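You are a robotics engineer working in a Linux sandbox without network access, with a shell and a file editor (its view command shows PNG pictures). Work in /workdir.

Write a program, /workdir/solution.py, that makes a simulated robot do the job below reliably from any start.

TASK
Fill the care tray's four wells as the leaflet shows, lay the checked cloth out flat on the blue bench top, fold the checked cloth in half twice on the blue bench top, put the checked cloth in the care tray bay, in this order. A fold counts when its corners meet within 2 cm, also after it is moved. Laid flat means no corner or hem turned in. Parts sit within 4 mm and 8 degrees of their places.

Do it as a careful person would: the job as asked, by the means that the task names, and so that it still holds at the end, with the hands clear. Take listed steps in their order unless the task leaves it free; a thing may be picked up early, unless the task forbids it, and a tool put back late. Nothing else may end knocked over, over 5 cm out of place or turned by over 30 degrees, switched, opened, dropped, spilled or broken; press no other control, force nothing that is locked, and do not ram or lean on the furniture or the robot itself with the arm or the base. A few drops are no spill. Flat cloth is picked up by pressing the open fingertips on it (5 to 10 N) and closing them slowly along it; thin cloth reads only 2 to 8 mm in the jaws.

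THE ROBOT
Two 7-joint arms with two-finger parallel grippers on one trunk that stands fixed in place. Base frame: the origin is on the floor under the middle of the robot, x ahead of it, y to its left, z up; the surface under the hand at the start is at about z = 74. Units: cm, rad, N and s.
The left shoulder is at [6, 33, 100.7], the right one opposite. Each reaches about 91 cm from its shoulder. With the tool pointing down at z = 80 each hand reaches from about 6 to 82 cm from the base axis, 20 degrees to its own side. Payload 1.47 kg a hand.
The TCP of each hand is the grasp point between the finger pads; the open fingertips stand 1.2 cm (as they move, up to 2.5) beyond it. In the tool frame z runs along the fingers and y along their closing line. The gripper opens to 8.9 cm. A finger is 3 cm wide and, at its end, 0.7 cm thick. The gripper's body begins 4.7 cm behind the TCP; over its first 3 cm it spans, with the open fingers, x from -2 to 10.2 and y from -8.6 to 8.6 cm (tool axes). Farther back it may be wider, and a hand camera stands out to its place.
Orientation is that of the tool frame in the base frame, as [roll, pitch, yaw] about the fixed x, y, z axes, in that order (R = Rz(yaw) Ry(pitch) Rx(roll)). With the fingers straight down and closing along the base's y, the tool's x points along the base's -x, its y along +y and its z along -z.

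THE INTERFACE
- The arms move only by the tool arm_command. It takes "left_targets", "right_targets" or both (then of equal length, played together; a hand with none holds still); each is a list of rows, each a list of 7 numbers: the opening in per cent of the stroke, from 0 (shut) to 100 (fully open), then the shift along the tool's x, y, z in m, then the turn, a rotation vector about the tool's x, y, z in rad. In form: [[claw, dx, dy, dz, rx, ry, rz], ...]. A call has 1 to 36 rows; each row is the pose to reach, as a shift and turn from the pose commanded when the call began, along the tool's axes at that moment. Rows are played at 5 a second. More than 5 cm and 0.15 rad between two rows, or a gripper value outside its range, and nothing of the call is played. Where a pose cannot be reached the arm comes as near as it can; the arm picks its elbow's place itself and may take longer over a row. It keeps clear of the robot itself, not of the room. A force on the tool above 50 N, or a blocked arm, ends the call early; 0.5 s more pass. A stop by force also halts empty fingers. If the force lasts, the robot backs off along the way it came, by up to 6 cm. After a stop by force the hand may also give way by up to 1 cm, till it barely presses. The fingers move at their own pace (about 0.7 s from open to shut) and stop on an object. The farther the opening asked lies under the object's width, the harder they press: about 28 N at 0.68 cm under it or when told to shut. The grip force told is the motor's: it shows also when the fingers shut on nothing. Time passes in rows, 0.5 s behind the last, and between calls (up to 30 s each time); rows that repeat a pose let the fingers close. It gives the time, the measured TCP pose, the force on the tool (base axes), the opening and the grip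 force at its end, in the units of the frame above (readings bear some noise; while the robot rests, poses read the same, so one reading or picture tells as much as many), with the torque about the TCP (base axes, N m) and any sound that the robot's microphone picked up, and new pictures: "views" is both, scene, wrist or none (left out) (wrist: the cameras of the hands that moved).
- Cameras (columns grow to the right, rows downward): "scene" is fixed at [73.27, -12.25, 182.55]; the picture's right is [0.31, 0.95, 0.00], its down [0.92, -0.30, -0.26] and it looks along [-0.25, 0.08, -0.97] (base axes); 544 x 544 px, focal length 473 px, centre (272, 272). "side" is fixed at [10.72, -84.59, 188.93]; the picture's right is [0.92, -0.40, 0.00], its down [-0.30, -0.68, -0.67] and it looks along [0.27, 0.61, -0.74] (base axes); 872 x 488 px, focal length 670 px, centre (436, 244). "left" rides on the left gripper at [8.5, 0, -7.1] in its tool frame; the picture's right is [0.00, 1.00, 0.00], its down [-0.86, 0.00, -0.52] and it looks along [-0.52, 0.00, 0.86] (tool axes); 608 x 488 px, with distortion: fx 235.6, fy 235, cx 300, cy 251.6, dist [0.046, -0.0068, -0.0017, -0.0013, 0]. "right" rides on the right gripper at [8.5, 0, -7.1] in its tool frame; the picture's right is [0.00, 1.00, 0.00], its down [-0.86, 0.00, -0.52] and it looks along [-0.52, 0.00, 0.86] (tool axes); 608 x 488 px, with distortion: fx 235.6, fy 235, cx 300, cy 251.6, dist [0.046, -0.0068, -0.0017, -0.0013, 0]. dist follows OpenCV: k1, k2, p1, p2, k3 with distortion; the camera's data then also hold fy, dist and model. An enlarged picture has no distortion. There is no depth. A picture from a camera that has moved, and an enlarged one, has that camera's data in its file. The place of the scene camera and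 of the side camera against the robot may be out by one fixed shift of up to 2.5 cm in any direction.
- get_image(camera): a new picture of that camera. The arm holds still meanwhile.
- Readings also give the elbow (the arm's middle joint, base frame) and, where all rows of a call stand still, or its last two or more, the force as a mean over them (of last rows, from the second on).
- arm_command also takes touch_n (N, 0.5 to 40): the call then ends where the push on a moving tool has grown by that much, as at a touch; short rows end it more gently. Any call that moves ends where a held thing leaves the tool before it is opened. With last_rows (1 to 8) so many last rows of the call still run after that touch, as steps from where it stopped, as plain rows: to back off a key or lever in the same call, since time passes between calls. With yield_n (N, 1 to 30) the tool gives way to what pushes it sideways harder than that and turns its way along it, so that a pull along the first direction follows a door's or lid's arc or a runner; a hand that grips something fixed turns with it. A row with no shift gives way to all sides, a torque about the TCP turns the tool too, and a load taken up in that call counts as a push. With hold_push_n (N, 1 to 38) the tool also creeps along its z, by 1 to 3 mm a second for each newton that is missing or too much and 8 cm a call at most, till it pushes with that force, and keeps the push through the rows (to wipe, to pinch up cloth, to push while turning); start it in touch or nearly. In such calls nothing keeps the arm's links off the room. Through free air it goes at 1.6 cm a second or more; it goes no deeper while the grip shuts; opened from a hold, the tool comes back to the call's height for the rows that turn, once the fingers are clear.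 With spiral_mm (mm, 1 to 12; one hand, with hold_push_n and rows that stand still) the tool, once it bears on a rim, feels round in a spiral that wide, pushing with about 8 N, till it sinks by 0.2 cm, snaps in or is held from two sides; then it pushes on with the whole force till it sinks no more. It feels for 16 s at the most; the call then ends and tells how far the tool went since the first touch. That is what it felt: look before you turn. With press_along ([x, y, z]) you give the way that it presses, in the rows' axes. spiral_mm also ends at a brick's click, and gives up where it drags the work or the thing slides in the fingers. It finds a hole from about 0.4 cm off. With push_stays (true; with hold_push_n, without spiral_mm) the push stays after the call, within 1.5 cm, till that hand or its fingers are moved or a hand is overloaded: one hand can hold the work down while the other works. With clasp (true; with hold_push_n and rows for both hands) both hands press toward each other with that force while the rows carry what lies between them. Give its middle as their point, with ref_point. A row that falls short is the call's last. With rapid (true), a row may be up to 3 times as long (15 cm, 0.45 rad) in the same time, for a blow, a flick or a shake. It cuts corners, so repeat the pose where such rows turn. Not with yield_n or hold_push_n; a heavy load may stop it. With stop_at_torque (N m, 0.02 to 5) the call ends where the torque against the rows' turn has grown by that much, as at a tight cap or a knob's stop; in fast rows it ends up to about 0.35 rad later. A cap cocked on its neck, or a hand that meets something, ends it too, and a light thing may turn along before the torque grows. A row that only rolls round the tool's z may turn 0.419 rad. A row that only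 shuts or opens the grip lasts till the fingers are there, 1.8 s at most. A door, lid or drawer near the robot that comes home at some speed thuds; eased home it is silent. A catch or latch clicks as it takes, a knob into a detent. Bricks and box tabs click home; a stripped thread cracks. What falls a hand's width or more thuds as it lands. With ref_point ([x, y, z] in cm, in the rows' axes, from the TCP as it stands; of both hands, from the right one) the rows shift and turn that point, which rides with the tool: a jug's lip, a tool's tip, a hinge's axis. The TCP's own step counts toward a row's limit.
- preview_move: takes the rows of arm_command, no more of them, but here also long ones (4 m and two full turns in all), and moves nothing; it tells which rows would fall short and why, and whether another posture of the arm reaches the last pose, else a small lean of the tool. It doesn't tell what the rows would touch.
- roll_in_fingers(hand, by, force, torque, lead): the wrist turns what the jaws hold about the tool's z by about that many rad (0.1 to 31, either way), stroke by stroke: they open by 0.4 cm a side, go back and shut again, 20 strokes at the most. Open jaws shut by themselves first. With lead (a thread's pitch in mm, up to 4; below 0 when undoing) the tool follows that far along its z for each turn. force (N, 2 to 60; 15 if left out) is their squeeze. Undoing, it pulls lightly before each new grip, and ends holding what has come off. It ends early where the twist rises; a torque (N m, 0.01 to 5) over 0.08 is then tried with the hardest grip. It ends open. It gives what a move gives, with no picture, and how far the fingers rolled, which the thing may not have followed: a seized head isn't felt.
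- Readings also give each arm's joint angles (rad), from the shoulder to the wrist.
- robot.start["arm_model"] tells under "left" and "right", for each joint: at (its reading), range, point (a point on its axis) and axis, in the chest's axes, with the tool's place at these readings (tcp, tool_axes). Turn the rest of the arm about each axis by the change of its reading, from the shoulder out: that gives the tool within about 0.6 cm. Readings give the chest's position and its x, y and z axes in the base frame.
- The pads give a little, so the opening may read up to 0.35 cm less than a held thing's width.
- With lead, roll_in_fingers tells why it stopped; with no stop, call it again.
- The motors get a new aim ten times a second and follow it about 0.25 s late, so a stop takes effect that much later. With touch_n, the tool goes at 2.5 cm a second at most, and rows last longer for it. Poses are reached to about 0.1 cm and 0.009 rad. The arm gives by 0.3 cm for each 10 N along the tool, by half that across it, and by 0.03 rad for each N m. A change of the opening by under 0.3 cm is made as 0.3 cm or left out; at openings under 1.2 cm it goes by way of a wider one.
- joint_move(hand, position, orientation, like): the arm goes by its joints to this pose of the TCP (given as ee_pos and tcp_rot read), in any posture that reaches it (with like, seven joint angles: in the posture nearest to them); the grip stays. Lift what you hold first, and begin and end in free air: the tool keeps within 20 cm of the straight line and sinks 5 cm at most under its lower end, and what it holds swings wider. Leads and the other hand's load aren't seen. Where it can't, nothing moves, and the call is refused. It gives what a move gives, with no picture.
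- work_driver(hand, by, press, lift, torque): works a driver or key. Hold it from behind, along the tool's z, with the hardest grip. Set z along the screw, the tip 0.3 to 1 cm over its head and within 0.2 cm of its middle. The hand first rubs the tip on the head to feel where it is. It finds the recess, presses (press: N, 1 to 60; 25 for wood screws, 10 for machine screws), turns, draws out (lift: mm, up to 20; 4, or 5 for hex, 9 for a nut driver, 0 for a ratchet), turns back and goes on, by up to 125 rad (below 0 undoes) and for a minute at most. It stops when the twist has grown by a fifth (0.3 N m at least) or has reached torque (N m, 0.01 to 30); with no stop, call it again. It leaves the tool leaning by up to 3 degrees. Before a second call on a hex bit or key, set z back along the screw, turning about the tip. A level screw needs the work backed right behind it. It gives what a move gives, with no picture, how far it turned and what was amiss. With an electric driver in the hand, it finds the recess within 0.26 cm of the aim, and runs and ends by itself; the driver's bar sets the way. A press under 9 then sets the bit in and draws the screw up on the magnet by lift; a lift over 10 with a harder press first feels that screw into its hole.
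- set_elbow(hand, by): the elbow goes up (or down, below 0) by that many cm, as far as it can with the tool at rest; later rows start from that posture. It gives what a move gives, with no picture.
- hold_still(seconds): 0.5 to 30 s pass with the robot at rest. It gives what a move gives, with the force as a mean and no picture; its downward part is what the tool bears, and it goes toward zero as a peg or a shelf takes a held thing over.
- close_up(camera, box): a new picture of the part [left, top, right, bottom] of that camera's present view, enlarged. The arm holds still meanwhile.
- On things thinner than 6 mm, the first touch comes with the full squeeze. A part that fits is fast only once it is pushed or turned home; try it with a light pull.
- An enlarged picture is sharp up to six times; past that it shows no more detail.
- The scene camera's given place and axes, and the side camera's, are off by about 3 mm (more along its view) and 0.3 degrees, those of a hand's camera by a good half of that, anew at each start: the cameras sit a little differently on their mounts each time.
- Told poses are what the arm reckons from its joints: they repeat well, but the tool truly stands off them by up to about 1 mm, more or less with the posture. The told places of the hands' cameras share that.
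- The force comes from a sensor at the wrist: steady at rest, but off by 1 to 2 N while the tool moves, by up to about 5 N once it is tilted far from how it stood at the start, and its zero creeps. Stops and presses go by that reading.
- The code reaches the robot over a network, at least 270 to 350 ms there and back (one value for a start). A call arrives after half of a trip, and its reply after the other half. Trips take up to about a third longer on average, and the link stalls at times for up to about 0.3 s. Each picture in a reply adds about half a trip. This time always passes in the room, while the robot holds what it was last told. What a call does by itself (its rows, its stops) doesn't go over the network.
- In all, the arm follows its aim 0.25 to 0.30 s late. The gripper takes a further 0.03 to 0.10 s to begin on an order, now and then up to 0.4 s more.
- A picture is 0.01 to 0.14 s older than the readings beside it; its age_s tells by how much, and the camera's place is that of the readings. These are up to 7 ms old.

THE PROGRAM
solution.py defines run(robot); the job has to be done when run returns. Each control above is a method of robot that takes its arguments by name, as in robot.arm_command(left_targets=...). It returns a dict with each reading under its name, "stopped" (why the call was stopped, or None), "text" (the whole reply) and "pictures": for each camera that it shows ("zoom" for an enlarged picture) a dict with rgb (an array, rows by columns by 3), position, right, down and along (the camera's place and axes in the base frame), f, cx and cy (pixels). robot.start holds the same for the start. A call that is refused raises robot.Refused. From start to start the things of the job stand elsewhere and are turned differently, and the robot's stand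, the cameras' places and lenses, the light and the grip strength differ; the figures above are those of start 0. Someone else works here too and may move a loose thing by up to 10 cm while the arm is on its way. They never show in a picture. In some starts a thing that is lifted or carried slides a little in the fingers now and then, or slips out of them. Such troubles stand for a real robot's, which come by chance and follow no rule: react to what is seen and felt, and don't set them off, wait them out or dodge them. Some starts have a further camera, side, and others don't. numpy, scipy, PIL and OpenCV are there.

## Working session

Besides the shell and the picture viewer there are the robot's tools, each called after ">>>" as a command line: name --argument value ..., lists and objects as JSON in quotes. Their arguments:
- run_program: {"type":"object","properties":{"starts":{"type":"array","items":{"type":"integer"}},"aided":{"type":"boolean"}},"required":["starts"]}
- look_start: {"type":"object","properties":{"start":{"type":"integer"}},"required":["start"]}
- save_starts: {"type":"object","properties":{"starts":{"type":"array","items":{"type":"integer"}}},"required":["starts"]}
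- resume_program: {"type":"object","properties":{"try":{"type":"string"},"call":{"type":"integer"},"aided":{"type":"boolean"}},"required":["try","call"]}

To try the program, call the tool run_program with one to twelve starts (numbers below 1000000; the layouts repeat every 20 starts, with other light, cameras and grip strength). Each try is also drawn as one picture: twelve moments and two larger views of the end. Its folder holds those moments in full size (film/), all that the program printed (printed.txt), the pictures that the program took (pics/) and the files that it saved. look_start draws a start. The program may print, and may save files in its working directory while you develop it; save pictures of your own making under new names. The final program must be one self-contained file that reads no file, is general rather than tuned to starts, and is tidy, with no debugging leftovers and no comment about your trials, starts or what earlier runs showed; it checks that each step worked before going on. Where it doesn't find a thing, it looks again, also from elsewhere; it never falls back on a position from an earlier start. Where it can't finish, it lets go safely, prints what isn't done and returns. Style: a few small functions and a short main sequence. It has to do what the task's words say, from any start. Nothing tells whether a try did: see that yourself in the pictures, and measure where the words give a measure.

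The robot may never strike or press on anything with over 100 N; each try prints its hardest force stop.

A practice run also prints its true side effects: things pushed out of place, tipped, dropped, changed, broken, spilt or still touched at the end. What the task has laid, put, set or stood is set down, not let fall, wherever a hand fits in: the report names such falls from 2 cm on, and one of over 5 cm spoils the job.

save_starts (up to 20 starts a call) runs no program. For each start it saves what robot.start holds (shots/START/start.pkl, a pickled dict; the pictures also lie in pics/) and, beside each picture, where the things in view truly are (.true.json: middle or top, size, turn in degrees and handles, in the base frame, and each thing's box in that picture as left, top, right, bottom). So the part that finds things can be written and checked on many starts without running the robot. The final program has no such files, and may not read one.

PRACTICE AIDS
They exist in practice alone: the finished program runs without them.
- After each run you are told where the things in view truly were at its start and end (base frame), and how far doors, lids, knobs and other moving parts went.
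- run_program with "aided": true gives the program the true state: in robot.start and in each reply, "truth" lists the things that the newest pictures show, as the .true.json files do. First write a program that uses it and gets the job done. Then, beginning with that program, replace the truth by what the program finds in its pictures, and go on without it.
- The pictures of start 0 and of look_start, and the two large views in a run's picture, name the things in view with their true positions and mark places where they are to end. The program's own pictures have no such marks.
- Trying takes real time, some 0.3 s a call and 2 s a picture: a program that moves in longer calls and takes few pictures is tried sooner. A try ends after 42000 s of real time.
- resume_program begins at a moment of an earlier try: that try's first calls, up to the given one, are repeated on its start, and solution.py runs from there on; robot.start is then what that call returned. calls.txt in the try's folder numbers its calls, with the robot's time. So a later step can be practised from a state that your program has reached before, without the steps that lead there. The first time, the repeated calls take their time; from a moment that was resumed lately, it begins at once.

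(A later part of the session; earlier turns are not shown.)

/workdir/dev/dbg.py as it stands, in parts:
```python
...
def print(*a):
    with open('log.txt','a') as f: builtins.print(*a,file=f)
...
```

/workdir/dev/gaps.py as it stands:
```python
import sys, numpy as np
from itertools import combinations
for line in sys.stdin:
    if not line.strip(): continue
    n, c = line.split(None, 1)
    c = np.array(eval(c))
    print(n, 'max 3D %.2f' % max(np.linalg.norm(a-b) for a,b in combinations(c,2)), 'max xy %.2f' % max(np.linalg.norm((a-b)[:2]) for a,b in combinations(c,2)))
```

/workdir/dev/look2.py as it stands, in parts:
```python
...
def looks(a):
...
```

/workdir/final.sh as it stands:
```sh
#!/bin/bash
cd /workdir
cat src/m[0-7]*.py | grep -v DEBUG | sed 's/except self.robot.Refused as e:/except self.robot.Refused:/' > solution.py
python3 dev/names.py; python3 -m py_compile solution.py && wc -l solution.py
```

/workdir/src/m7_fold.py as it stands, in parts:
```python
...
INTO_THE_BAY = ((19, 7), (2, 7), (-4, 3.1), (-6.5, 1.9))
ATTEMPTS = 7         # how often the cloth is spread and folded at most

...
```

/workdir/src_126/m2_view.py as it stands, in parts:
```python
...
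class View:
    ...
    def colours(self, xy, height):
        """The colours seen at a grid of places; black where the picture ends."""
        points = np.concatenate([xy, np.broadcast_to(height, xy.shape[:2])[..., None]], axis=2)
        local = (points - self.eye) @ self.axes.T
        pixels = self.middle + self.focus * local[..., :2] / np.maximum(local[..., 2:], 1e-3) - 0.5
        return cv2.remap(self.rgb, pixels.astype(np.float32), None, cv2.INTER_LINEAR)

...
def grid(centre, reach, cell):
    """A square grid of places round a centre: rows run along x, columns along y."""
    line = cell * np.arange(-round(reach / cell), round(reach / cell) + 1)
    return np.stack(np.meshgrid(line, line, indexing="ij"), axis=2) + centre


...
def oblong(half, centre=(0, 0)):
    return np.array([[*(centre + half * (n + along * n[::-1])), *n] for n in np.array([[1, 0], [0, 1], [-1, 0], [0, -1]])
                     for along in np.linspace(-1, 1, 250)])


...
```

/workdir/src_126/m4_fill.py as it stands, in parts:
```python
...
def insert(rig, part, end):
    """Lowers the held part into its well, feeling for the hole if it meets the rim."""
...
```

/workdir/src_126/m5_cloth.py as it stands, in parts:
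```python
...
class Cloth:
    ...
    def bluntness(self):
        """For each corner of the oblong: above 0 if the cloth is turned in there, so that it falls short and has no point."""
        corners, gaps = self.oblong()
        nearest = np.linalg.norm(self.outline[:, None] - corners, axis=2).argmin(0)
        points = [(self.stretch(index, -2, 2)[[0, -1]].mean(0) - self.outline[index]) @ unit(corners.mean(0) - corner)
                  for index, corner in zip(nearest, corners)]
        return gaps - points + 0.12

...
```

```bash
cd /workdir; sed -i 's/^ATTEMPTS = 7 /ATTEMPTS = 8 /' src/m7_fold.py; cp -r src src_135; ./final.sh; cp solution.py final_135.py; grep -n -i -E "debug|truth|open\(|pickle|say\(" solution.py; python3 -m pyflakes solution.py 2>/dev/null | head
```

```text
undefined []
unused ['HIGH', 'run']
1610 solution.py
```

>>> run_program --starts '[180,181,182,183]'

```text
start 180: the program ran to its end; ended at 1483 s after 603 calls; force stops 0; side effects: none; picture: runs/135_start180/film.png
truly, at the start (base frame, cm): flax oil bottle middle [57.7, -36.8, 78.9], turned -12.0 degrees; wax tin middle [56.4, -3.4, 75.7], turned 177.0 degrees; scouring salt jar middle [47.9, -3.6, 77.5], turned -53.0 degrees; pot brush middle [53.1, -12.7, 77.5], turned 180.0 degrees; checked cloth middle [46.1, 40.6, 75.6], its own corners [[41.1, 45.5, 74.1], [33.6, 39.7, 74.9], [54.0, 40.8, 74.1], [52.5, 50.4, 74.1]], 29% lying open; blue bench top top [53.0, 5.0, 74.0], turned -90.0 degrees; care tray bay top [33.5, -28.0, 74.6], turned -90.0 degrees; care tray middle [36.6, -28.0, 75.4], turned -90.0 degrees; leaflet middle [75.8, -27.3, 87.3], turned -89.0 degrees
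truly, at the end (base frame, cm): flax oil bottle middle [48.2, -19.9, 80.3], turned -9.0 degrees; wax tin middle [48.0, -25.3, 77.1], turned -149.0 degrees; scouring salt jar middle [47.5, -31.0, 78.9], turned -68.0 degrees; pot brush middle [47.5, -36.4, 78.9], turned 55.0 degrees; checked cloth middle [34.5, -27.7, 74.9], its own corners [[43.2, -20.3, 74.7], [43.4, -20.5, 74.8], [43.6, -20.9, 75.2], [43.3, -21.0, 74.7]], 26% lying open; blue bench top top [53.0, 5.0, 74.0], turned -90.0 degrees; care tray bay top [33.9, -27.4, 74.6], turned -93.0 degrees; care tray middle [36.9, -27.6, 75.4], turned -93.0 degrees; leaflet middle [75.8, -27.3, 87.3], turned -89.0 degrees
Done: the wells are filled and the folded cloth lies in the bay.

start 181: the program ran to its end; ended at 547 s after 230 calls; force stops 0; side effects: none; picture: runs/135_start181/film.png
truly, at the start (base frame, cm): flax oil bottle middle [58.6, -4.9, 78.9], turned -87.0 degrees; wax tin middle [47.1, -9.7, 75.7], turned -107.0 degrees; scouring salt jar middle [55.4, -44.1, 77.5], turned 109.0 degrees; pot brush middle [59.6, -28.4, 77.5], turned 105.0 degrees; checked cloth middle [46.2, 34.8, 75.7], its own corners [[42.7, 39.3, 74.1], [34.9, 35.6, 74.7], [52.8, 34.6, 74.7], [55.0, 43.1, 74.1]], 28% lying open; blue bench top top [53.0, 5.0, 74.0], turned -90.0 degrees; care tray bay top [33.5, -28.0, 74.6], turned -90.0 degrees; care tray middle [36.6, -28.0, 75.4], turned -90.0 degrees; leaflet middle [75.9, -28.8, 87.3], turned -90.0 degrees
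truly, at the end (base frame, cm): flax oil bottle middle [47.5, -19.7, 80.3], turned -84.0 degrees; wax tin middle [47.5, -25.2, 77.1], turned 124.0 degrees; scouring salt jar middle [47.5, -30.9, 78.9], turned 111.0 degrees; pot brush middle [47.5, -36.3, 78.9], turned 110.0 degrees; checked cloth middle [33.7, -27.8, 75.0], its own corners [[41.3, -19.6, 74.9], [41.5, -19.9, 74.7], [41.9, -20.0, 75.2], [41.7, -19.7, 75.0]], 26% lying open; blue bench top top [53.0, 5.0, 74.0], turned -90.0 degrees; care tray bay top [33.5, -28.0, 74.6], turned -90.0 degrees; care tray middle [36.6, -28.0, 75.4], turned -90.0 degrees; leaflet middle [75.9, -28.8, 87.3], turned -90.0 degrees
Done: the wells are filled and the folded cloth lies in the bay.

start 182: the program ran to its end; ended at 702 s after 302 calls; force stops 0; side effects: none; picture: runs/135_start182/film.png
truly, at the start (base frame, cm): flax oil bottle middle [59.7, -39.8, 78.9], turned 18.0 degrees; wax tin middle [56.9, 8.3, 75.7], turned 19.0 degrees; scouring salt jar middle [65.5, -24.8, 77.5], turned 177.0 degrees; pot brush middle [59.8, -3.4, 77.5], turned -91.0 degrees; checked cloth middle [58.6, 44.3, 75.7], its own corners [[53.2, 51.0, 74.1], [46.3, 44.6, 75.2], [68.2, 44.4, 74.1], [64.5, 54.7, 74.1]], 28% lying open; blue bench top top [63.0, 10.0, 74.0], turned -90.0 degrees; care tray bay top [43.5, -23.0, 74.6], turned -90.0 degrees; care tray middle [46.6, -23.0, 75.4], turned -90.0 degrees
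truly, at the end (base frame, cm): flax oil bottle middle [57.5, -14.7, 80.3], turned 15.0 degrees; wax tin middle [57.5, -20.2, 77.1], turned -81.0 degrees; scouring salt jar middle [57.5, -25.8, 78.9], turned -114.0 degrees; pot brush middle [57.5, -31.1, 78.9], turned -150.0 degrees; checked cloth middle [43.4, -22.9, 75.0], its own corners [[51.7, -15.0, 75.2], [51.5, -14.8, 75.0], [51.4, -14.7, 74.8], [51.4, -15.5, 74.7]], 26% lying open; blue bench top top [63.0, 10.0, 74.0], turned -90.0 degrees; care tray bay top [43.6, -22.9, 74.6], turned -90.0 degrees; care tray middle [46.7, -22.9, 75.4], turned -90.0 degrees
Done: the wells are filled and the folded cloth lies in the bay.

start 183: the program ran to its end; ended at 588 s after 247 calls; force stops 0; side effects: none; picture: runs/135_start183/film.png
truly, at the start (base frame, cm): flax oil bottle middle [66.1, -22.9, 78.9], turned -64.0 degrees; wax tin middle [69.4, -8.2, 75.7], turned 157.0 degrees; scouring salt jar middle [65.4, -45.6, 77.5], turned -87.0 degrees; pot brush middle [64.6, -38.9, 77.5], turned -122.0 degrees; checked cloth middle [44.5, 33.4, 75.7], its own corners [[41.4, 37.7, 74.1], [33.1, 35.7, 74.9], [51.4, 32.4, 74.1], [55.0, 39.3, 74.1]], 27% lying open; blue bench top top [58.0, 0.0, 74.0], turned -90.0 degrees; care tray bay top [38.5, -33.0, 74.6], turned -90.0 degrees
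truly, at the end (base frame, cm): flax oil bottle middle [52.5, -24.8, 80.3], turned -14.0 degrees; wax tin middle [52.5, -30.3, 77.1], turned -5.0 degrees; scouring salt jar middle [52.6, -36.0, 78.9], turned -85.0 degrees; pot brush middle [52.5, -41.3, 78.9], turned -86.0 degrees; checked cloth middle [38.0, -32.7, 75.0], its own corners [[29.9, -24.6, 75.7], [30.9, -24.5, 74.7], [31.2, -24.3, 75.0], [30.0, -24.3, 75.4]], 27% lying open; blue bench top top [58.0, 0.0, 74.0], turned -90.0 degrees; care tray bay top [38.6, -33.0, 74.6], turned -90.0 degrees; care tray middle [41.6, -33.0, 75.4], turned -90.0 degrees
Done: the wells are filled and the folded cloth lies in the bay.
```

```bash
cd /workdir; cmp solution.py final_135.py && echo same; python3 dev/gaps.py <<'E'
180 [[43.2, -20.3, 74.7], [43.4, -20.5, 74.8], [43.6, -20.9, 75.2], [43.3, -21.0, 74.7]]
181 [[41.3, -19.6, 74.9], [41.5, -19.9, 74.7], [41.9, -20.0, 75.2], [41.7, -19.7, 75.0]]
182 [[51.7, -15.0, 75.2], [51.5, -14.8, 75.0], [51.4, -14.7, 74.8], [51.4, -15.5, 74.7]]
183 [[29.9, -24.6, 75.7], [30.9, -24.5, 74.7], [31.2, -24.3, 75.0], [30.0, -24.3, 75.4]]
E
ls runs/135_start180 runs/135_start180/film; cat dev/look2.py dev/t_hist.py
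```

```text
same
180 max 3D 0.88 max xy 0.72
181 max 3D 0.78 max xy 0.72
182 max 3D 0.81 max xy 0.80
183 max 3D 1.51 max xy 1.33
runs/135_start180:
calls.txt
film
film.png
pics
printed.txt
solution.py

runs/135_start180/film:
00_0s.png
01_48s.png
02_97s.png
03_175s.png
04_249s.png
05_359s.png
06_509s.png
07_705s.png
08_920s.png
09_1137s.png
10_1328s.png
11_1483s.png
"""looks of an unaided run: python3 dev/look2.py cols w 104_149[:a,b,c]"""
import sys; sys.path.insert(0,'/workdir/dev')
from t_cloth import *
import json,glob
from PIL import Image
B={0:(53,5),1:(53,5),2:(63,10),12:(63,10),3:(58,0),6:(58,0),7:(58,0),4:(68,10),13:(68,10),15:(68,10),5:(68,-10),8:(73,0),9:(68,5),10:(68,-5),16:(68,-5),11:(53,0),14:(58,-5),17:(63,0),18:(53,-10),19:(58,10)}
def looks(a):
    r,*c=a.split(':'); n=int(r.split('_')[1]); d='/workdir/runs/'+r.replace('_','_start'); b=np.array(B[n%20]); tray=Tray(b+(-16.4,-33),0)
    for f in sorted(glob.glob(d+'/pics/*zoom.json'),key=lambda f:int(f.split('/')[-1].split('_')[0])):
        i=int(f.split('/')[-1].split('_')[0])
        if c and str(i) not in c[0].split(','): continue
        j=json.load(open(f)); p=np.array(j['position'])
        if p[2]>110 and not (np.linalg.norm(LOOKOUTS-p[:2],axis=1).min()<0.7 and abs(j['right'][0])<0.03):
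            j['rgb']=np.array(Image.open(f[:-4]+'png').convert('RGB')); v=View(j)
            cl=Cloth(v,grid(p[:2],32,.1),tray,b[0]-34)
            if cl.share>SCRAP: yield f'{r}:{i}',v,cl,tray
if __name__=='__main__':
    ims=[]
    for a in sys.argv[3:]:
        for name,v,cl,tray in looks(a):
            ims.append(draw(v,cl.centre,23,name,np.zeros((4,3)),tuple(tray))); print(name.split(':')[1],'%.0f'%(100*cl.share),end='; ')
    sheet(ims,int(sys.argv[1]),int(sys.argv[2]))
import sys; sys.path.insert(0,'/workdir/dev')
from look2 import *
from multiprocessing import Pool
def one(a):
    s=a+': '
    for name,v,cl,tray in looks(a):
        s+='%s:%.0f'%(name.split(':')[1],100*cl.share)
        try:
            if cl.lies_folded(0): s+='F0'
            elif cl.lies_folded(1): s+='F1'
            elif cl.has_size(2,3):
                inb=tray.distance(cl.centre[None])[0]<0
                s+=('F2' if cl.lies_folded(2) else 'f2[%s e%.2f]'%('size' if not cl.has_size(2) else '',cl.evenness()))+('B' if inb else '')+'(%.2f)'%cl.corner_flaw(270 if inb else 190)
        except Exception as e: s+='?'
        s+=' '
    return s
if __name__=='__main__':
    for s in Pool(4).map(one,sys.argv[1:]): print(s)
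```

View /workdir/runs/135_start180/film.png

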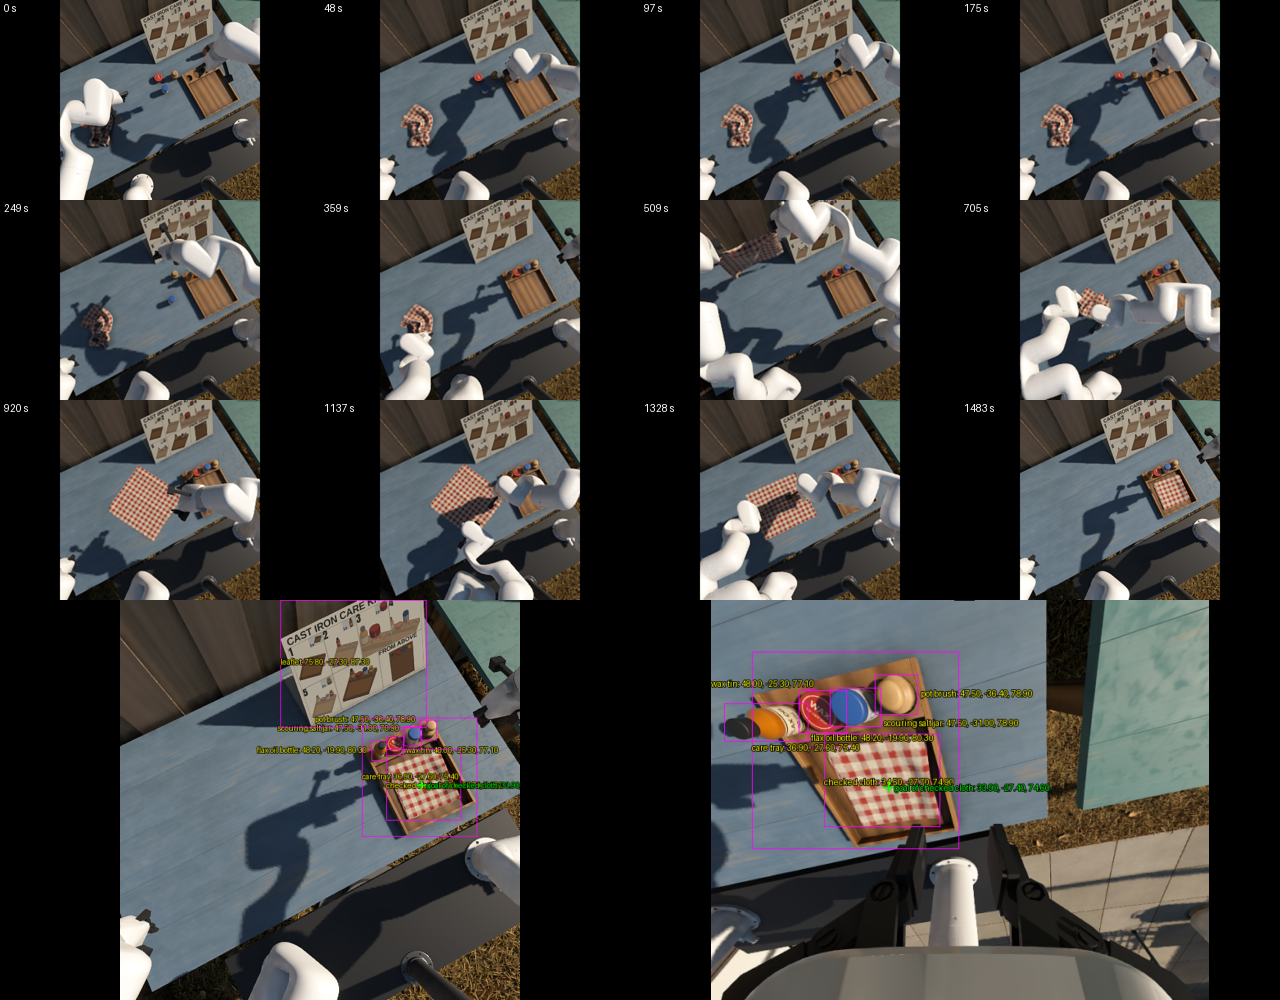

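>>> run_program --starts '[184,185,186,187,188,189,190,191]'

```text
start 184: the program ran to its end; ended at 644 s after 270 calls; force stops 0; side effects: none; picture: runs/136_start184/film.png
truly, at the start (base frame, cm): flax oil bottle middle [72.5, -37.0, 78.9], turned 89.0 degrees; wax tin middle [75.0, -29.1, 75.7], turned 40.0 degrees; scouring salt jar middle [75.0, -15.7, 77.5], turned -99.0 degrees; pot brush middle [58.3, 4.4, 77.5], turned -80.0 degrees; checked cloth middle [55.7, 42.4, 75.8], its own corners [[52.4, 47.2, 74.1], [45.4, 43.4, 75.5], [62.3, 42.5, 74.1], [67.7, 47.9, 74.4]], 25% lying open; blue bench top top [68.0, 10.0, 74.0], turned -90.0 degrees; care tray bay top [48.5, -23.0, 74.6], turned -90.0 degrees; pizza box lid flap middle [55.0, -94.5, 74.1], turned to 0.0 degrees (shut 90.0, open 0.0)
truly, at the end (base frame, cm): flax oil bottle middle [62.5, -14.8, 80.3], turned 96.0 degrees; wax tin middle [62.5, -20.2, 77.1], turned 94.0 degrees; scouring salt jar middle [62.4, -25.8, 78.9], turned -73.0 degrees; pot brush middle [62.5, -31.2, 78.9], turned -79.0 degrees; checked cloth middle [48.5, -22.3, 75.0], its own corners [[56.6, -14.3, 75.3], [56.3, -14.0, 75.1], [56.3, -14.0, 74.9], [56.2, -14.5, 74.7]], 27% lying open; blue bench top top [68.0, 10.0, 74.0], turned -90.0 degrees; care tray bay top [48.5, -23.0, 74.6], turned -90.0 degrees; care tray middle [51.6, -23.0, 75.4], turned -90.0 degrees
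truly, parts that move: pizza box lid flap turns from 90 (shut) to 0 (open) degrees: 0 at the start, 0 to 0 on the way, 0 at the end
Done: the wells are filled and the folded cloth lies in the bay.

start 185: the program ran to its end; ended at 1067 s after 417 calls; force stops 0; side effects: none; picture: runs/136_start185/film.png
truly, at the start (base frame, cm): flax oil bottle middle [76.1, -35.3, 78.9], turned -162.0 degrees; wax tin middle [69.3, -23.1, 75.7], turned -96.0 degrees; scouring salt jar middle [61.2, -20.7, 77.5], turned -159.0 degrees; pot brush middle [75.3, -47.6, 77.5], turned -82.0 degrees; checked cloth middle [62.7, 27.3, 75.7], its own corners [[57.9, 33.8, 74.1], [50.0, 25.6, 74.9], [71.4, 27.6, 74.1], [69.3, 39.1, 74.1]], 31% lying open; blue bench top top [68.0, -10.0, 74.0], turned -90.0 degrees; care tray bay top [48.5, -43.0, 74.6], turned -90.0 degrees; care tray middle [51.6, -43.0, 75.4], turned -90.0 degrees
truly, at the end (base frame, cm): flax oil bottle middle [62.6, -34.7, 80.3], turned -156.0 degrees; wax tin middle [62.5, -40.3, 77.1], turned -125.0 degrees; scouring salt jar middle [62.6, -45.9, 78.9], turned -108.0 degrees; pot brush middle [62.6, -51.2, 78.9], turned -81.0 degrees; checked cloth middle [48.4, -43.4, 75.0], its own corners [[55.6, -35.2, 75.0], [55.8, -35.2, 74.7], [56.3, -35.4, 75.5], [55.9, -35.0, 75.6]], 26% lying open; blue bench top top [68.0, -10.0, 74.0], turned -90.0 degrees; care tray bay top [48.5, -43.0, 74.6], turned -90.0 degrees; care tray middle [51.6, -43.0, 75.4], turned -90.0 degrees
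Done: the wells are filled and the folded cloth lies in the bay.

start 186: the program ran to its end; ended at 594 s after 245 calls; force stops 0; side effects: none; picture: runs/136_start186/film.png
truly, at the start (base frame, cm): flax oil bottle middle [63.5, -37.0, 78.9], turned -154.0 degrees; wax tin middle [52.9, -11.5, 75.7], turned -103.0 degrees; scouring salt jar middle [65.8, -28.6, 77.5], turned -156.0 degrees; pot brush middle [60.6, -2.4, 77.5], turned -149.0 degrees; checked cloth middle [50.9, 31.3, 75.4], its own corners [[45.5, 31.2, 74.1], [42.0, 23.6, 74.7], [55.5, 34.8, 74.1], [51.1, 44.0, 74.1]], 30% lying open; blue bench top top [58.0, 0.0, 74.0], turned -90.0 degrees; care tray bay top [38.5, -33.0, 74.6], turned -90.0 degrees; care tray middle [41.6, -33.0, 75.4], turned -90.0 degrees
truly, at the end (base frame, cm): flax oil bottle middle [52.6, -24.8, 80.3], turned -150.0 degrees; wax tin middle [52.5, -30.2, 77.1], turned -157.0 degrees; scouring salt jar middle [52.5, -36.0, 78.9], turned -110.0 degrees; pot brush middle [52.4, -41.2, 78.9], turned -148.0 degrees; checked cloth middle [38.3, -32.7, 75.0], its own corners [[30.7, -24.4, 74.9], [30.7, -24.3, 75.2], [30.5, -24.4, 75.4], [30.8, -24.8, 74.7]], 25% lying open; blue bench top top [58.0, 0.0, 74.0], turned -90.0 degrees; care tray bay top [38.6, -33.0, 74.6], turned -90.0 degrees; care tray middle [41.6, -33.0, 75.4], turned -90.0 degrees
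Done: the wells are filled and the folded cloth lies in the bay.

start 187: the program ran to its end; ended at 547 s after 227 calls; force stops 0; side effects: none; picture: runs/136_start187/film.png
truly, at the start (base frame, cm): flax oil bottle middle [65.0, -30.2, 78.9], turned -162.0 degrees; wax tin middle [63.6, -40.9, 75.7], turned 57.0 degrees; scouring salt jar middle [52.6, -4.7, 77.5], turned -157.0 degrees; pot brush middle [49.8, -15.9, 77.5], turned -45.0 degrees; checked cloth middle [51.6, 28.5, 75.7], its own corners [[46.4, 29.5, 74.1], [41.1, 23.2, 75.3], [57.6, 31.5, 74.1], [52.1, 39.7, 74.1]], 27% lying open; blue bench top top [58.0, 0.0, 74.0], turned -90.0 degrees; care tray bay top [38.5, -33.0, 74.6], turned -90.0 degrees; care tray middle [41.6, -33.0, 75.4], turned -90.0 degrees
truly, at the end (base frame, cm): flax oil bottle middle [52.5, -24.8, 80.3], turned -105.0 degrees; wax tin middle [52.4, -30.2, 77.1], turned 115.0 degrees; scouring salt jar middle [52.4, -35.9, 78.9], turned -158.0 degrees; pot brush middle [52.5, -41.3, 78.9], turned 154.0 degrees; checked cloth middle [38.3, -32.7, 75.0], its own corners [[30.5, -24.5, 75.6], [30.8, -24.7, 74.7], [30.9, -24.2, 74.8], [30.5, -24.2, 75.0]], 26% lying open; blue bench top top [58.0, 0.0, 74.0], turned -90.0 degrees; care tray bay top [38.5, -33.0, 74.6], turned -90.0 degrees; care tray middle [41.6, -33.0, 75.4], turned -90.0 degrees
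Done: the wells are filled and the folded cloth lies in the bay.

start 188: the program ran to its end; ended at 1529 s after 621 calls; force stops 0; side effects: none; picture: runs/136_start188/film.png
truly, at the start (base frame, cm): flax oil bottle middle [76.1, -24.0, 78.9], turned 114.0 degrees; wax tin middle [75.5, -46.4, 75.7], turned 89.0 degrees; scouring salt jar middle [76.5, -32.6, 77.5], turned 84.0 degrees; pot brush middle [61.5, -3.1, 77.5], turned 11.0 degrees; checked cloth middle [58.5, 41.4, 75.8], its own corners [[53.7, 42.2, 74.1], [49.6, 36.0, 75.1], [64.9, 45.5, 74.1], [60.3, 53.5, 74.1]], 26% lying open; blue bench top top [73.0, 0.0, 74.0], turned -90.0 degrees; care tray bay top [53.6, -33.0, 74.6], turned -90.0 degrees; care tray middle [56.6, -33.0, 75.4], turned -90.0 degrees; leaflet middle [94.5, -35.1, 87.3], turned -89.0 degrees
truly, at the end (base frame, cm): flax oil bottle middle [67.4, -24.8, 80.3], turned 27.0 degrees; wax tin middle [67.4, -30.3, 77.1], turned 170.0 degrees; scouring salt jar middle [67.5, -35.9, 78.9], turned 143.0 degrees; pot brush middle [67.4, -41.2, 78.9], turned 13.0 degrees; checked cloth middle [53.5, -32.6, 75.0], its own corners [[61.2, -24.3, 75.1], [61.1, -24.6, 74.8], [61.3, -25.3, 77.1], [60.6, -25.5, 76.5]], 26% lying open; blue bench top top [73.0, 0.0, 74.0], turned -90.0 degrees; care tray bay top [53.5, -33.0, 74.6], turned -90.0 degrees; care tray middle [56.6, -33.0, 75.4], turned -90.0 degrees
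Done: the wells are filled and the folded cloth lies in the bay.

start 189: the program ran to its end; ended at 1864 s after 724 calls; force stops 0; side effects: none; picture: runs/136_start189/film.png
truly, at the start (base frame, cm): flax oil bottle middle [70.5, -28.9, 78.9], turned -106.0 degrees; wax tin middle [72.2, -10.5, 75.7], turned -6.0 degrees; scouring salt jar middle [61.4, -11.1, 77.5], turned -177.0 degrees; pot brush middle [69.2, -43.8, 77.5], turned 105.0 degrees; checked cloth middle [55.7, 36.2, 75.7], its own corners [[48.5, 40.3, 74.1], [44.8, 31.4, 75.0], [59.8, 41.4, 77.7], [57.6, 47.1, 74.1]], 23% lying open; blue bench top top [68.0, 5.0, 74.0], turned -90.0 degrees; care tray bay top [48.5, -28.0, 74.6], turned -90.0 degrees
truly, at the end (base frame, cm): flax oil bottle middle [62.4, -19.8, 80.3], turned -40.0 degrees; wax tin middle [62.4, -25.3, 77.1], turned 136.0 degrees; scouring salt jar middle [62.4, -31.0, 78.9], turned 32.0 degrees; pot brush middle [62.4, -36.2, 78.9], turned 105.0 degrees; checked cloth middle [48.0, -27.8, 75.0], its own corners [[55.9, -19.6, 75.2], [55.5, -20.0, 74.7], [55.6, -19.4, 74.9], [55.8, -19.3, 75.1]], 26% lying open; blue bench top top [68.0, 5.0, 74.0], turned -90.0 degrees; care tray bay top [48.5, -28.0, 74.6], turned -90.0 degrees; care tray middle [51.6, -28.0, 75.4], turned -90.0 degrees
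Done: the wells are filled and the folded cloth lies in the bay.

start 190: the program ran to its end; ended at 1039 s after 414 calls; force stops 0; side effects: none; picture: runs/136_start190/film.png
truly, at the start (base frame, cm): flax oil bottle middle [71.7, -32.0, 78.9], turned 9.0 degrees; wax tin middle [76.9, -11.2, 75.7], turned -89.0 degrees; scouring salt jar middle [66.7, -9.6, 77.5], turned 69.0 degrees; pot brush middle [56.8, -16.6, 77.5], turned 94.0 degrees; checked cloth middle [61.8, 29.6, 75.7], its own corners [[56.7, 32.2, 74.1], [50.5, 26.9, 75.0], [67.8, 32.3, 74.4], [66.9, 39.3, 74.1]], 26% lying open; blue bench top top [68.0, -5.0, 74.0], turned -90.0 degrees; care tray bay top [48.5, -38.0, 74.6], turned -90.0 degrees; care tray middle [51.6, -38.0, 75.4], turned -90.0 degrees
truly, at the end (base frame, cm): flax oil bottle middle [62.6, -30.0, 80.3], turned 8.0 degrees; wax tin middle [62.8, -35.6, 77.1], turned -36.0 degrees; scouring salt jar middle [62.7, -41.1, 78.9], turned 67.0 degrees; pot brush middle [62.6, -46.5, 78.9], turned 127.0 degrees; checked cloth middle [48.5, -37.6, 75.0], its own corners [[56.2, -29.2, 75.1], [56.3, -29.6, 74.7], [56.1, -29.1, 74.7], [55.7, -28.9, 75.0]], 26% lying open; blue bench top top [68.0, -5.0, 74.0], turned -90.0 degrees; care tray bay top [48.7, -38.0, 74.6], turned -91.0 degrees; care tray middle [51.8, -38.0, 75.4], turned -91.0 degrees
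Done: the wells are filled and the folded cloth lies in the bay.

start 191: the program ran to its end; ended at 571 s after 233 calls; force stops 0; side effects: none; picture: runs/136_start191/film.png
truly, at the start (base frame, cm): flax oil bottle middle [58.4, -43.7, 78.9], turned -39.0 degrees; wax tin middle [50.7, -7.1, 75.7], turned 80.0 degrees; scouring salt jar middle [59.1, -36.5, 77.5], turned -49.0 degrees; pot brush middle [57.6, -21.6, 77.5], turned 89.0 degrees; checked cloth middle [41.1, 31.4, 75.7], its own corners [[36.4, 34.2, 74.1], [30.5, 27.9, 74.7], [46.6, 33.7, 75.7], [49.1, 41.2, 74.4]], 26% lying open; blue bench top top [53.0, 0.0, 74.0], turned -90.0 degrees; care tray bay top [33.5, -33.0, 74.6], turned -90.0 degrees
truly, at the end (base frame, cm): flax oil bottle middle [47.3, -24.8, 80.3], turned -38.0 degrees; wax tin middle [47.2, -30.1, 77.1], turned 82.0 degrees; scouring salt jar middle [47.3, -35.9, 78.9], turned -46.0 degrees; pot brush middle [47.1, -41.1, 78.9], turned 76.0 degrees; checked cloth middle [33.0, -33.0, 75.0], its own corners [[26.1, -24.0, 75.6], [29.0, -27.4, 74.9], [25.8, -24.7, 75.4], [25.5, -24.5, 74.7]], 27% lying open; blue bench top top [53.0, 0.0, 74.0], turned -90.0 degrees; care tray bay top [33.3, -32.9, 74.6], turned -91.0 degrees; care tray middle [36.4, -32.9, 75.4], turned -91.0 degrees; leaflet middle [75.5, -29.0, 87.3], turned -90.0 degrees
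Done: the wells are filled and the folded cloth lies in the bay.
```

```bash
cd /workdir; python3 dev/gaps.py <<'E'
184 [[56.6, -14.3, 75.3], [56.3, -14.0, 75.1], [56.3, -14.0, 74.9], [56.2, -14.5, 74.7]]
185 [[55.6, -35.2, 75.0], [55.8, -35.2, 74.7], [56.3, -35.4, 75.5], [55.9, -35.0, 75.6]]
186 [[30.7, -24.4, 74.9], [30.7, -24.3, 75.2], [30.5, -24.4, 75.4], [30.8, -24.8, 74.7]]
187 [[30.5, -24.5, 75.6], [30.8, -24.7, 74.7], [30.9, -24.2, 74.8], [30.5, -24.2, 75.0]]
188 [[61.2, -24.3, 75.1], [61.1, -24.6, 74.8], [61.3, -25.3, 77.1], [60.6, -25.5, 76.5]]
189 [[55.9, -19.6, 75.2], [55.5, -20.0, 74.7], [55.6, -19.4, 74.9], [55.8, -19.3, 75.1]]
190 [[56.2, -29.2, 75.1], [56.3, -29.6, 74.7], [56.1, -29.1, 74.7], [55.7, -28.9, 75.0]]
191 [[26.1, -24.0, 75.6], [29.0, -27.4, 74.9], [25.8, -24.7, 75.4], [25.5, -24.5, 74.7]]
E
python3 dev/t_hist.py 135_180 135_181 135_182 135_183 136_184 136_185 136_186 136_187 136_188 136_189 136_190 136_191; python3 dev/look2.py 5 330 136_191
```

```text
184 max 3D 0.75 max xy 0.51
185 max 3D 0.96 max xy 0.73
186 max 3D 0.86 max xy 0.51
187 max 3D 0.97 max xy 0.58
188 max 3D 2.41 max xy 1.34
189 max 3D 0.86 max xy 0.76
190 max 3D 0.97 max xy 0.92
191 max 3D 4.55 max xy 4.55
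135_180: 170:29 172:29 191:40 193:41 211:43 231:82 250:94 262:101F0 274:101F0 276:96 297:52F1 320:34 322:34 341:44 343:44 363:44 365:44 384:96 402:93 414:100 425:101 456:97 468:100 479:101 501:97 512:100 524:101 542:86 559:96 571:104 582:101F0 584:96 604:52F1 626:26F2(0.12) 628:27F2(0.15) 642:26F2B(0.13) 
135_181: 99:29 121:53 123:54 143:84 165:97 177:101F0 189:102F0 191:96 213:53F1 236:27F2(0.13) 238:27F2(0.15) 254:26F2B(0.12) 
135_182: 116:27 118:27 134:28 154:40 156:41 177:46 179:46 199:88 211:97 223:97 242:92 254:99F0 266:99F0 268:96 288:51F1 311:25F2(0.21) 313:26F2(0.23) 328:25F2B(0.20) 
135_183: 95:27 116:29 118:29 140:42 142:41 163:79 184:94 196:101F0 208:101F0 210:95 231:51F1 255:27F2(0.42) 257:27F2(0.43) 272:27F2B(0.33) 
136_184: 137:26 139:26 159:36 165:36 186:53 206:97 218:103F0 230:103F0 232:97 253:53F1 276:27F2(0.30) 278:27F2(0.29) 295:27F2B(0.31) 
136_185: 139:32 141:33 161:44 182:50 184:50 203:69 223:85 242:86 263:91 283:88 295:100 306:101 324:98 336:101 348:102 366:97 377:103F0 389:103F0 391:88 411:54F1 433:28F2(0.30) 435:28F2(0.26) 451:26F2B(0.17) 
136_186: 93:31 115:36 117:37 139:43 141:43 162:83 182:95 194:102F0 206:102F0 208:96 229:53F1 253:28F2(0.18) 255:28F2(0.17) 270:26F2B(0.12) 
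136_187: 95:28 116:34 138:60 140:60 161:96 173:100F0 186:100F0 188:95 209:51F1 233:26F2(0.33) 235:27F2(0.35) 250:26F2B(0.22) 
136_188: 94:27f2[size e0.08](1.38) 96:27f2[size e0.13](0.84) 118:29 124:30 144:37 146:37 167:48 169:48 190:80 210:92 222:98 234:98 253:95 265:98 276:99 295:91 306:98 318:99 336:84 356:88 367:99 379:101 397:97 408:100 420:100 438:97 449:100 461:101 479:85 498:97 509:98 521:100 538:98 550:101 561:101 579:97 590:101 601:101F0 603:95 623:53F1 647:26F2(0.41) 649:26F2(0.31) 665:26F2B(0.34) 
136_189: 106:24f2[size e0.06](0.54) 127:28 129:30 148:40 150:41 171:47 173:47 193:87 206:98 218:98F0 220:93 241:52F1 264:27F2(0.76) 266:27F2(0.77) 268:27F2(0.80) 285:33 305:88 316:100F0 328:101F0 330:90 351:51F1 369:48 371:48 389:48 391:48 411:30 413:30 432:50 434:50 451:50 469:75 488:94 499:101F0 511:101F0 513:91 533:53F1 555:27F2(0.56) 557:28f2[size e0.43](0.62) 559:27F2(0.53) 578:45 596:92 608:100 619:100 633:97 645:100 656:101 671:98 682:100F0 693:101F0 695:94 715:52F1 732:50F1 754:26F2(0.31) 756:27F2(0.37) 771:26F2B(0.29) 
136_190: 93:28 95:27 116:30 119:30 140:50 142:49 164:95 176:99F0 188:99F0 190:89 212:51F1 236:34 238:34 258:36 260:36 280:30 282:30 302:40 321:88 333:92 344:92 362:96 374:101F0 386:101F0 388:91 408:52F1 430:26F2(0.28) 432:26F2(0.29) 448:26F2B(0.31) 
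136_191: 93:27 99:27 123:47 125:49 147:66 166:93 179:102F0 191:102F0 193:96 214:53F1 238:27F2(0.20) 240:27F2(0.16) 255:26F2B(0.54) 
93 27; 99 27; 123 47; 125 49; 147 66; 166 93; 179 102; 191 102; 193 96; 214 53; 238 27; 240 27; 255 26; 
```

View /workdir/view/a.png

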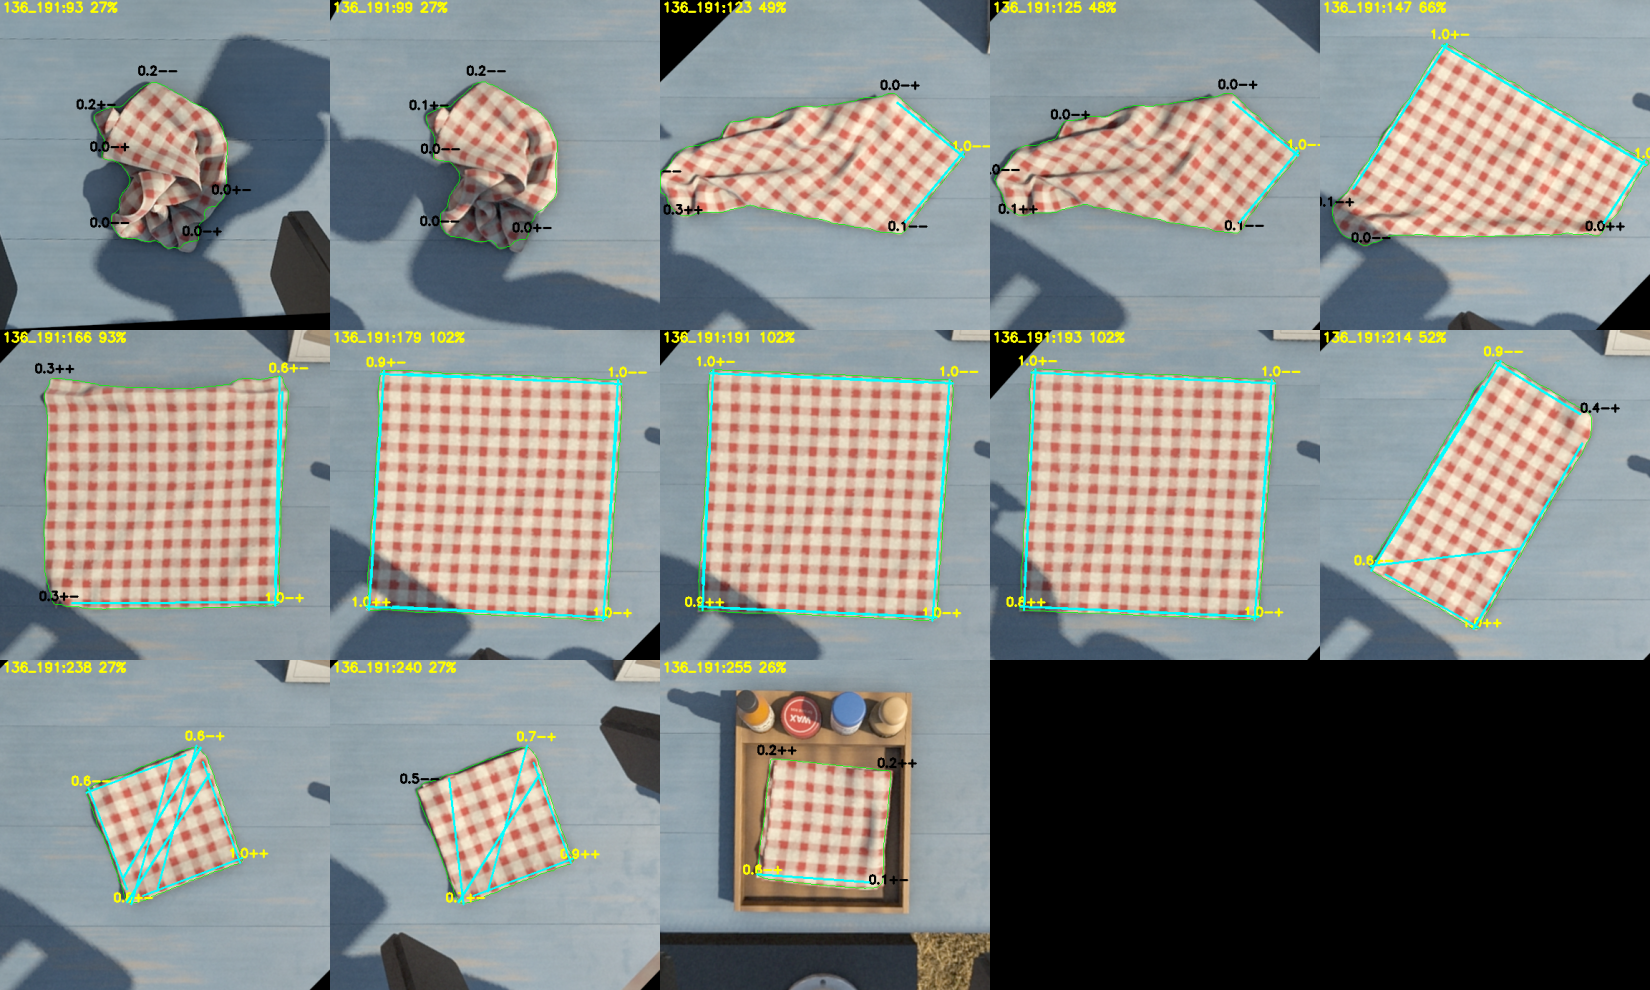

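```bash
cd /workdir; cat > dev/look3.py <<'E'
"""plain rectified looks: python3 dev/look3.py cols w half 136_191:214,238"""
import sys; sys.path.insert(0,'/workdir/dev')
from look2 import *
ims=[]
for a in sys.argv[4:]:
    for name,v,cl,tray in looks(a):
        half=float(sys.argv[3]) or np.abs(cl.outline-cl.centre).max()+2
        g=grid(cl.centre,half,half/400); im=np.ascontiguousarray(v.colours(g,0.3)[::-1,::-1].astype('u1'))
        cv2.putText(im,name,(5,25),0,0.8,(255,255,0),2); ims.append(im)
        c,gp=cl.oblong(); print(name,c.round(1).tolist(),'gaps',gp.round(1),'blunt',cl.bluntness().round(1))
cols,w=int(sys.argv[1]),int(sys.argv[2]); S=np.zeros((-(-len(ims)//cols)*w,cols*w,3),'u1')
for i,im in enumerate(ims): S[i//cols*w:(i//cols+1)*w,i%cols*w:(i%cols+1)*w]=cv2.resize(im,(w,w),interpolation=cv2.INTER_AREA)
Image.fromarray(S).save('/workdir/view/a.png')
E
python3 dev/look3.py 3 560 0 136_191:191,214,238,240,255
```

```text
136_191:191 [[27.3, -5.5], [60.8, -8.1], [62.4, 25.9], [28.7, 27.7]] gaps [0.3 0.3 0.2 0. ] blunt [-0.7 -0.9 -0.9 -1.3]
136_191:214 [[28.1, 10.2], [57.3, -7.1], [66.1, 7.6], [36.5, 25.3]] gaps [0.  1.2 0.5 0.5] blunt [-1.1  0.6 -0.5 -0.5]
136_191:238 [[35.2, 14.1], [41.4, -1.8], [57.9, 3.9], [51.6, 20.3]] gaps [0.4 0.1 0.9 0.4] blunt [-0.7 -1.1  0.1 -0.6]
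136_191:240 [[34.9, 13.9], [41.1, -2.0], [57.6, 3.9], [51.5, 20.2]] gaps [0.5 0.1 0.7 0.5] blunt [-0.5 -1.2 -0.2 -0.5]
136_191:255 [[24.4, -41.1], [41.1, -42.5], [42.9, -25.7], [26.1, -23.7]] gaps [0.7 0.1 0.2 0.5] blunt [-0.1 -1.  -0.9 -0.6]
```

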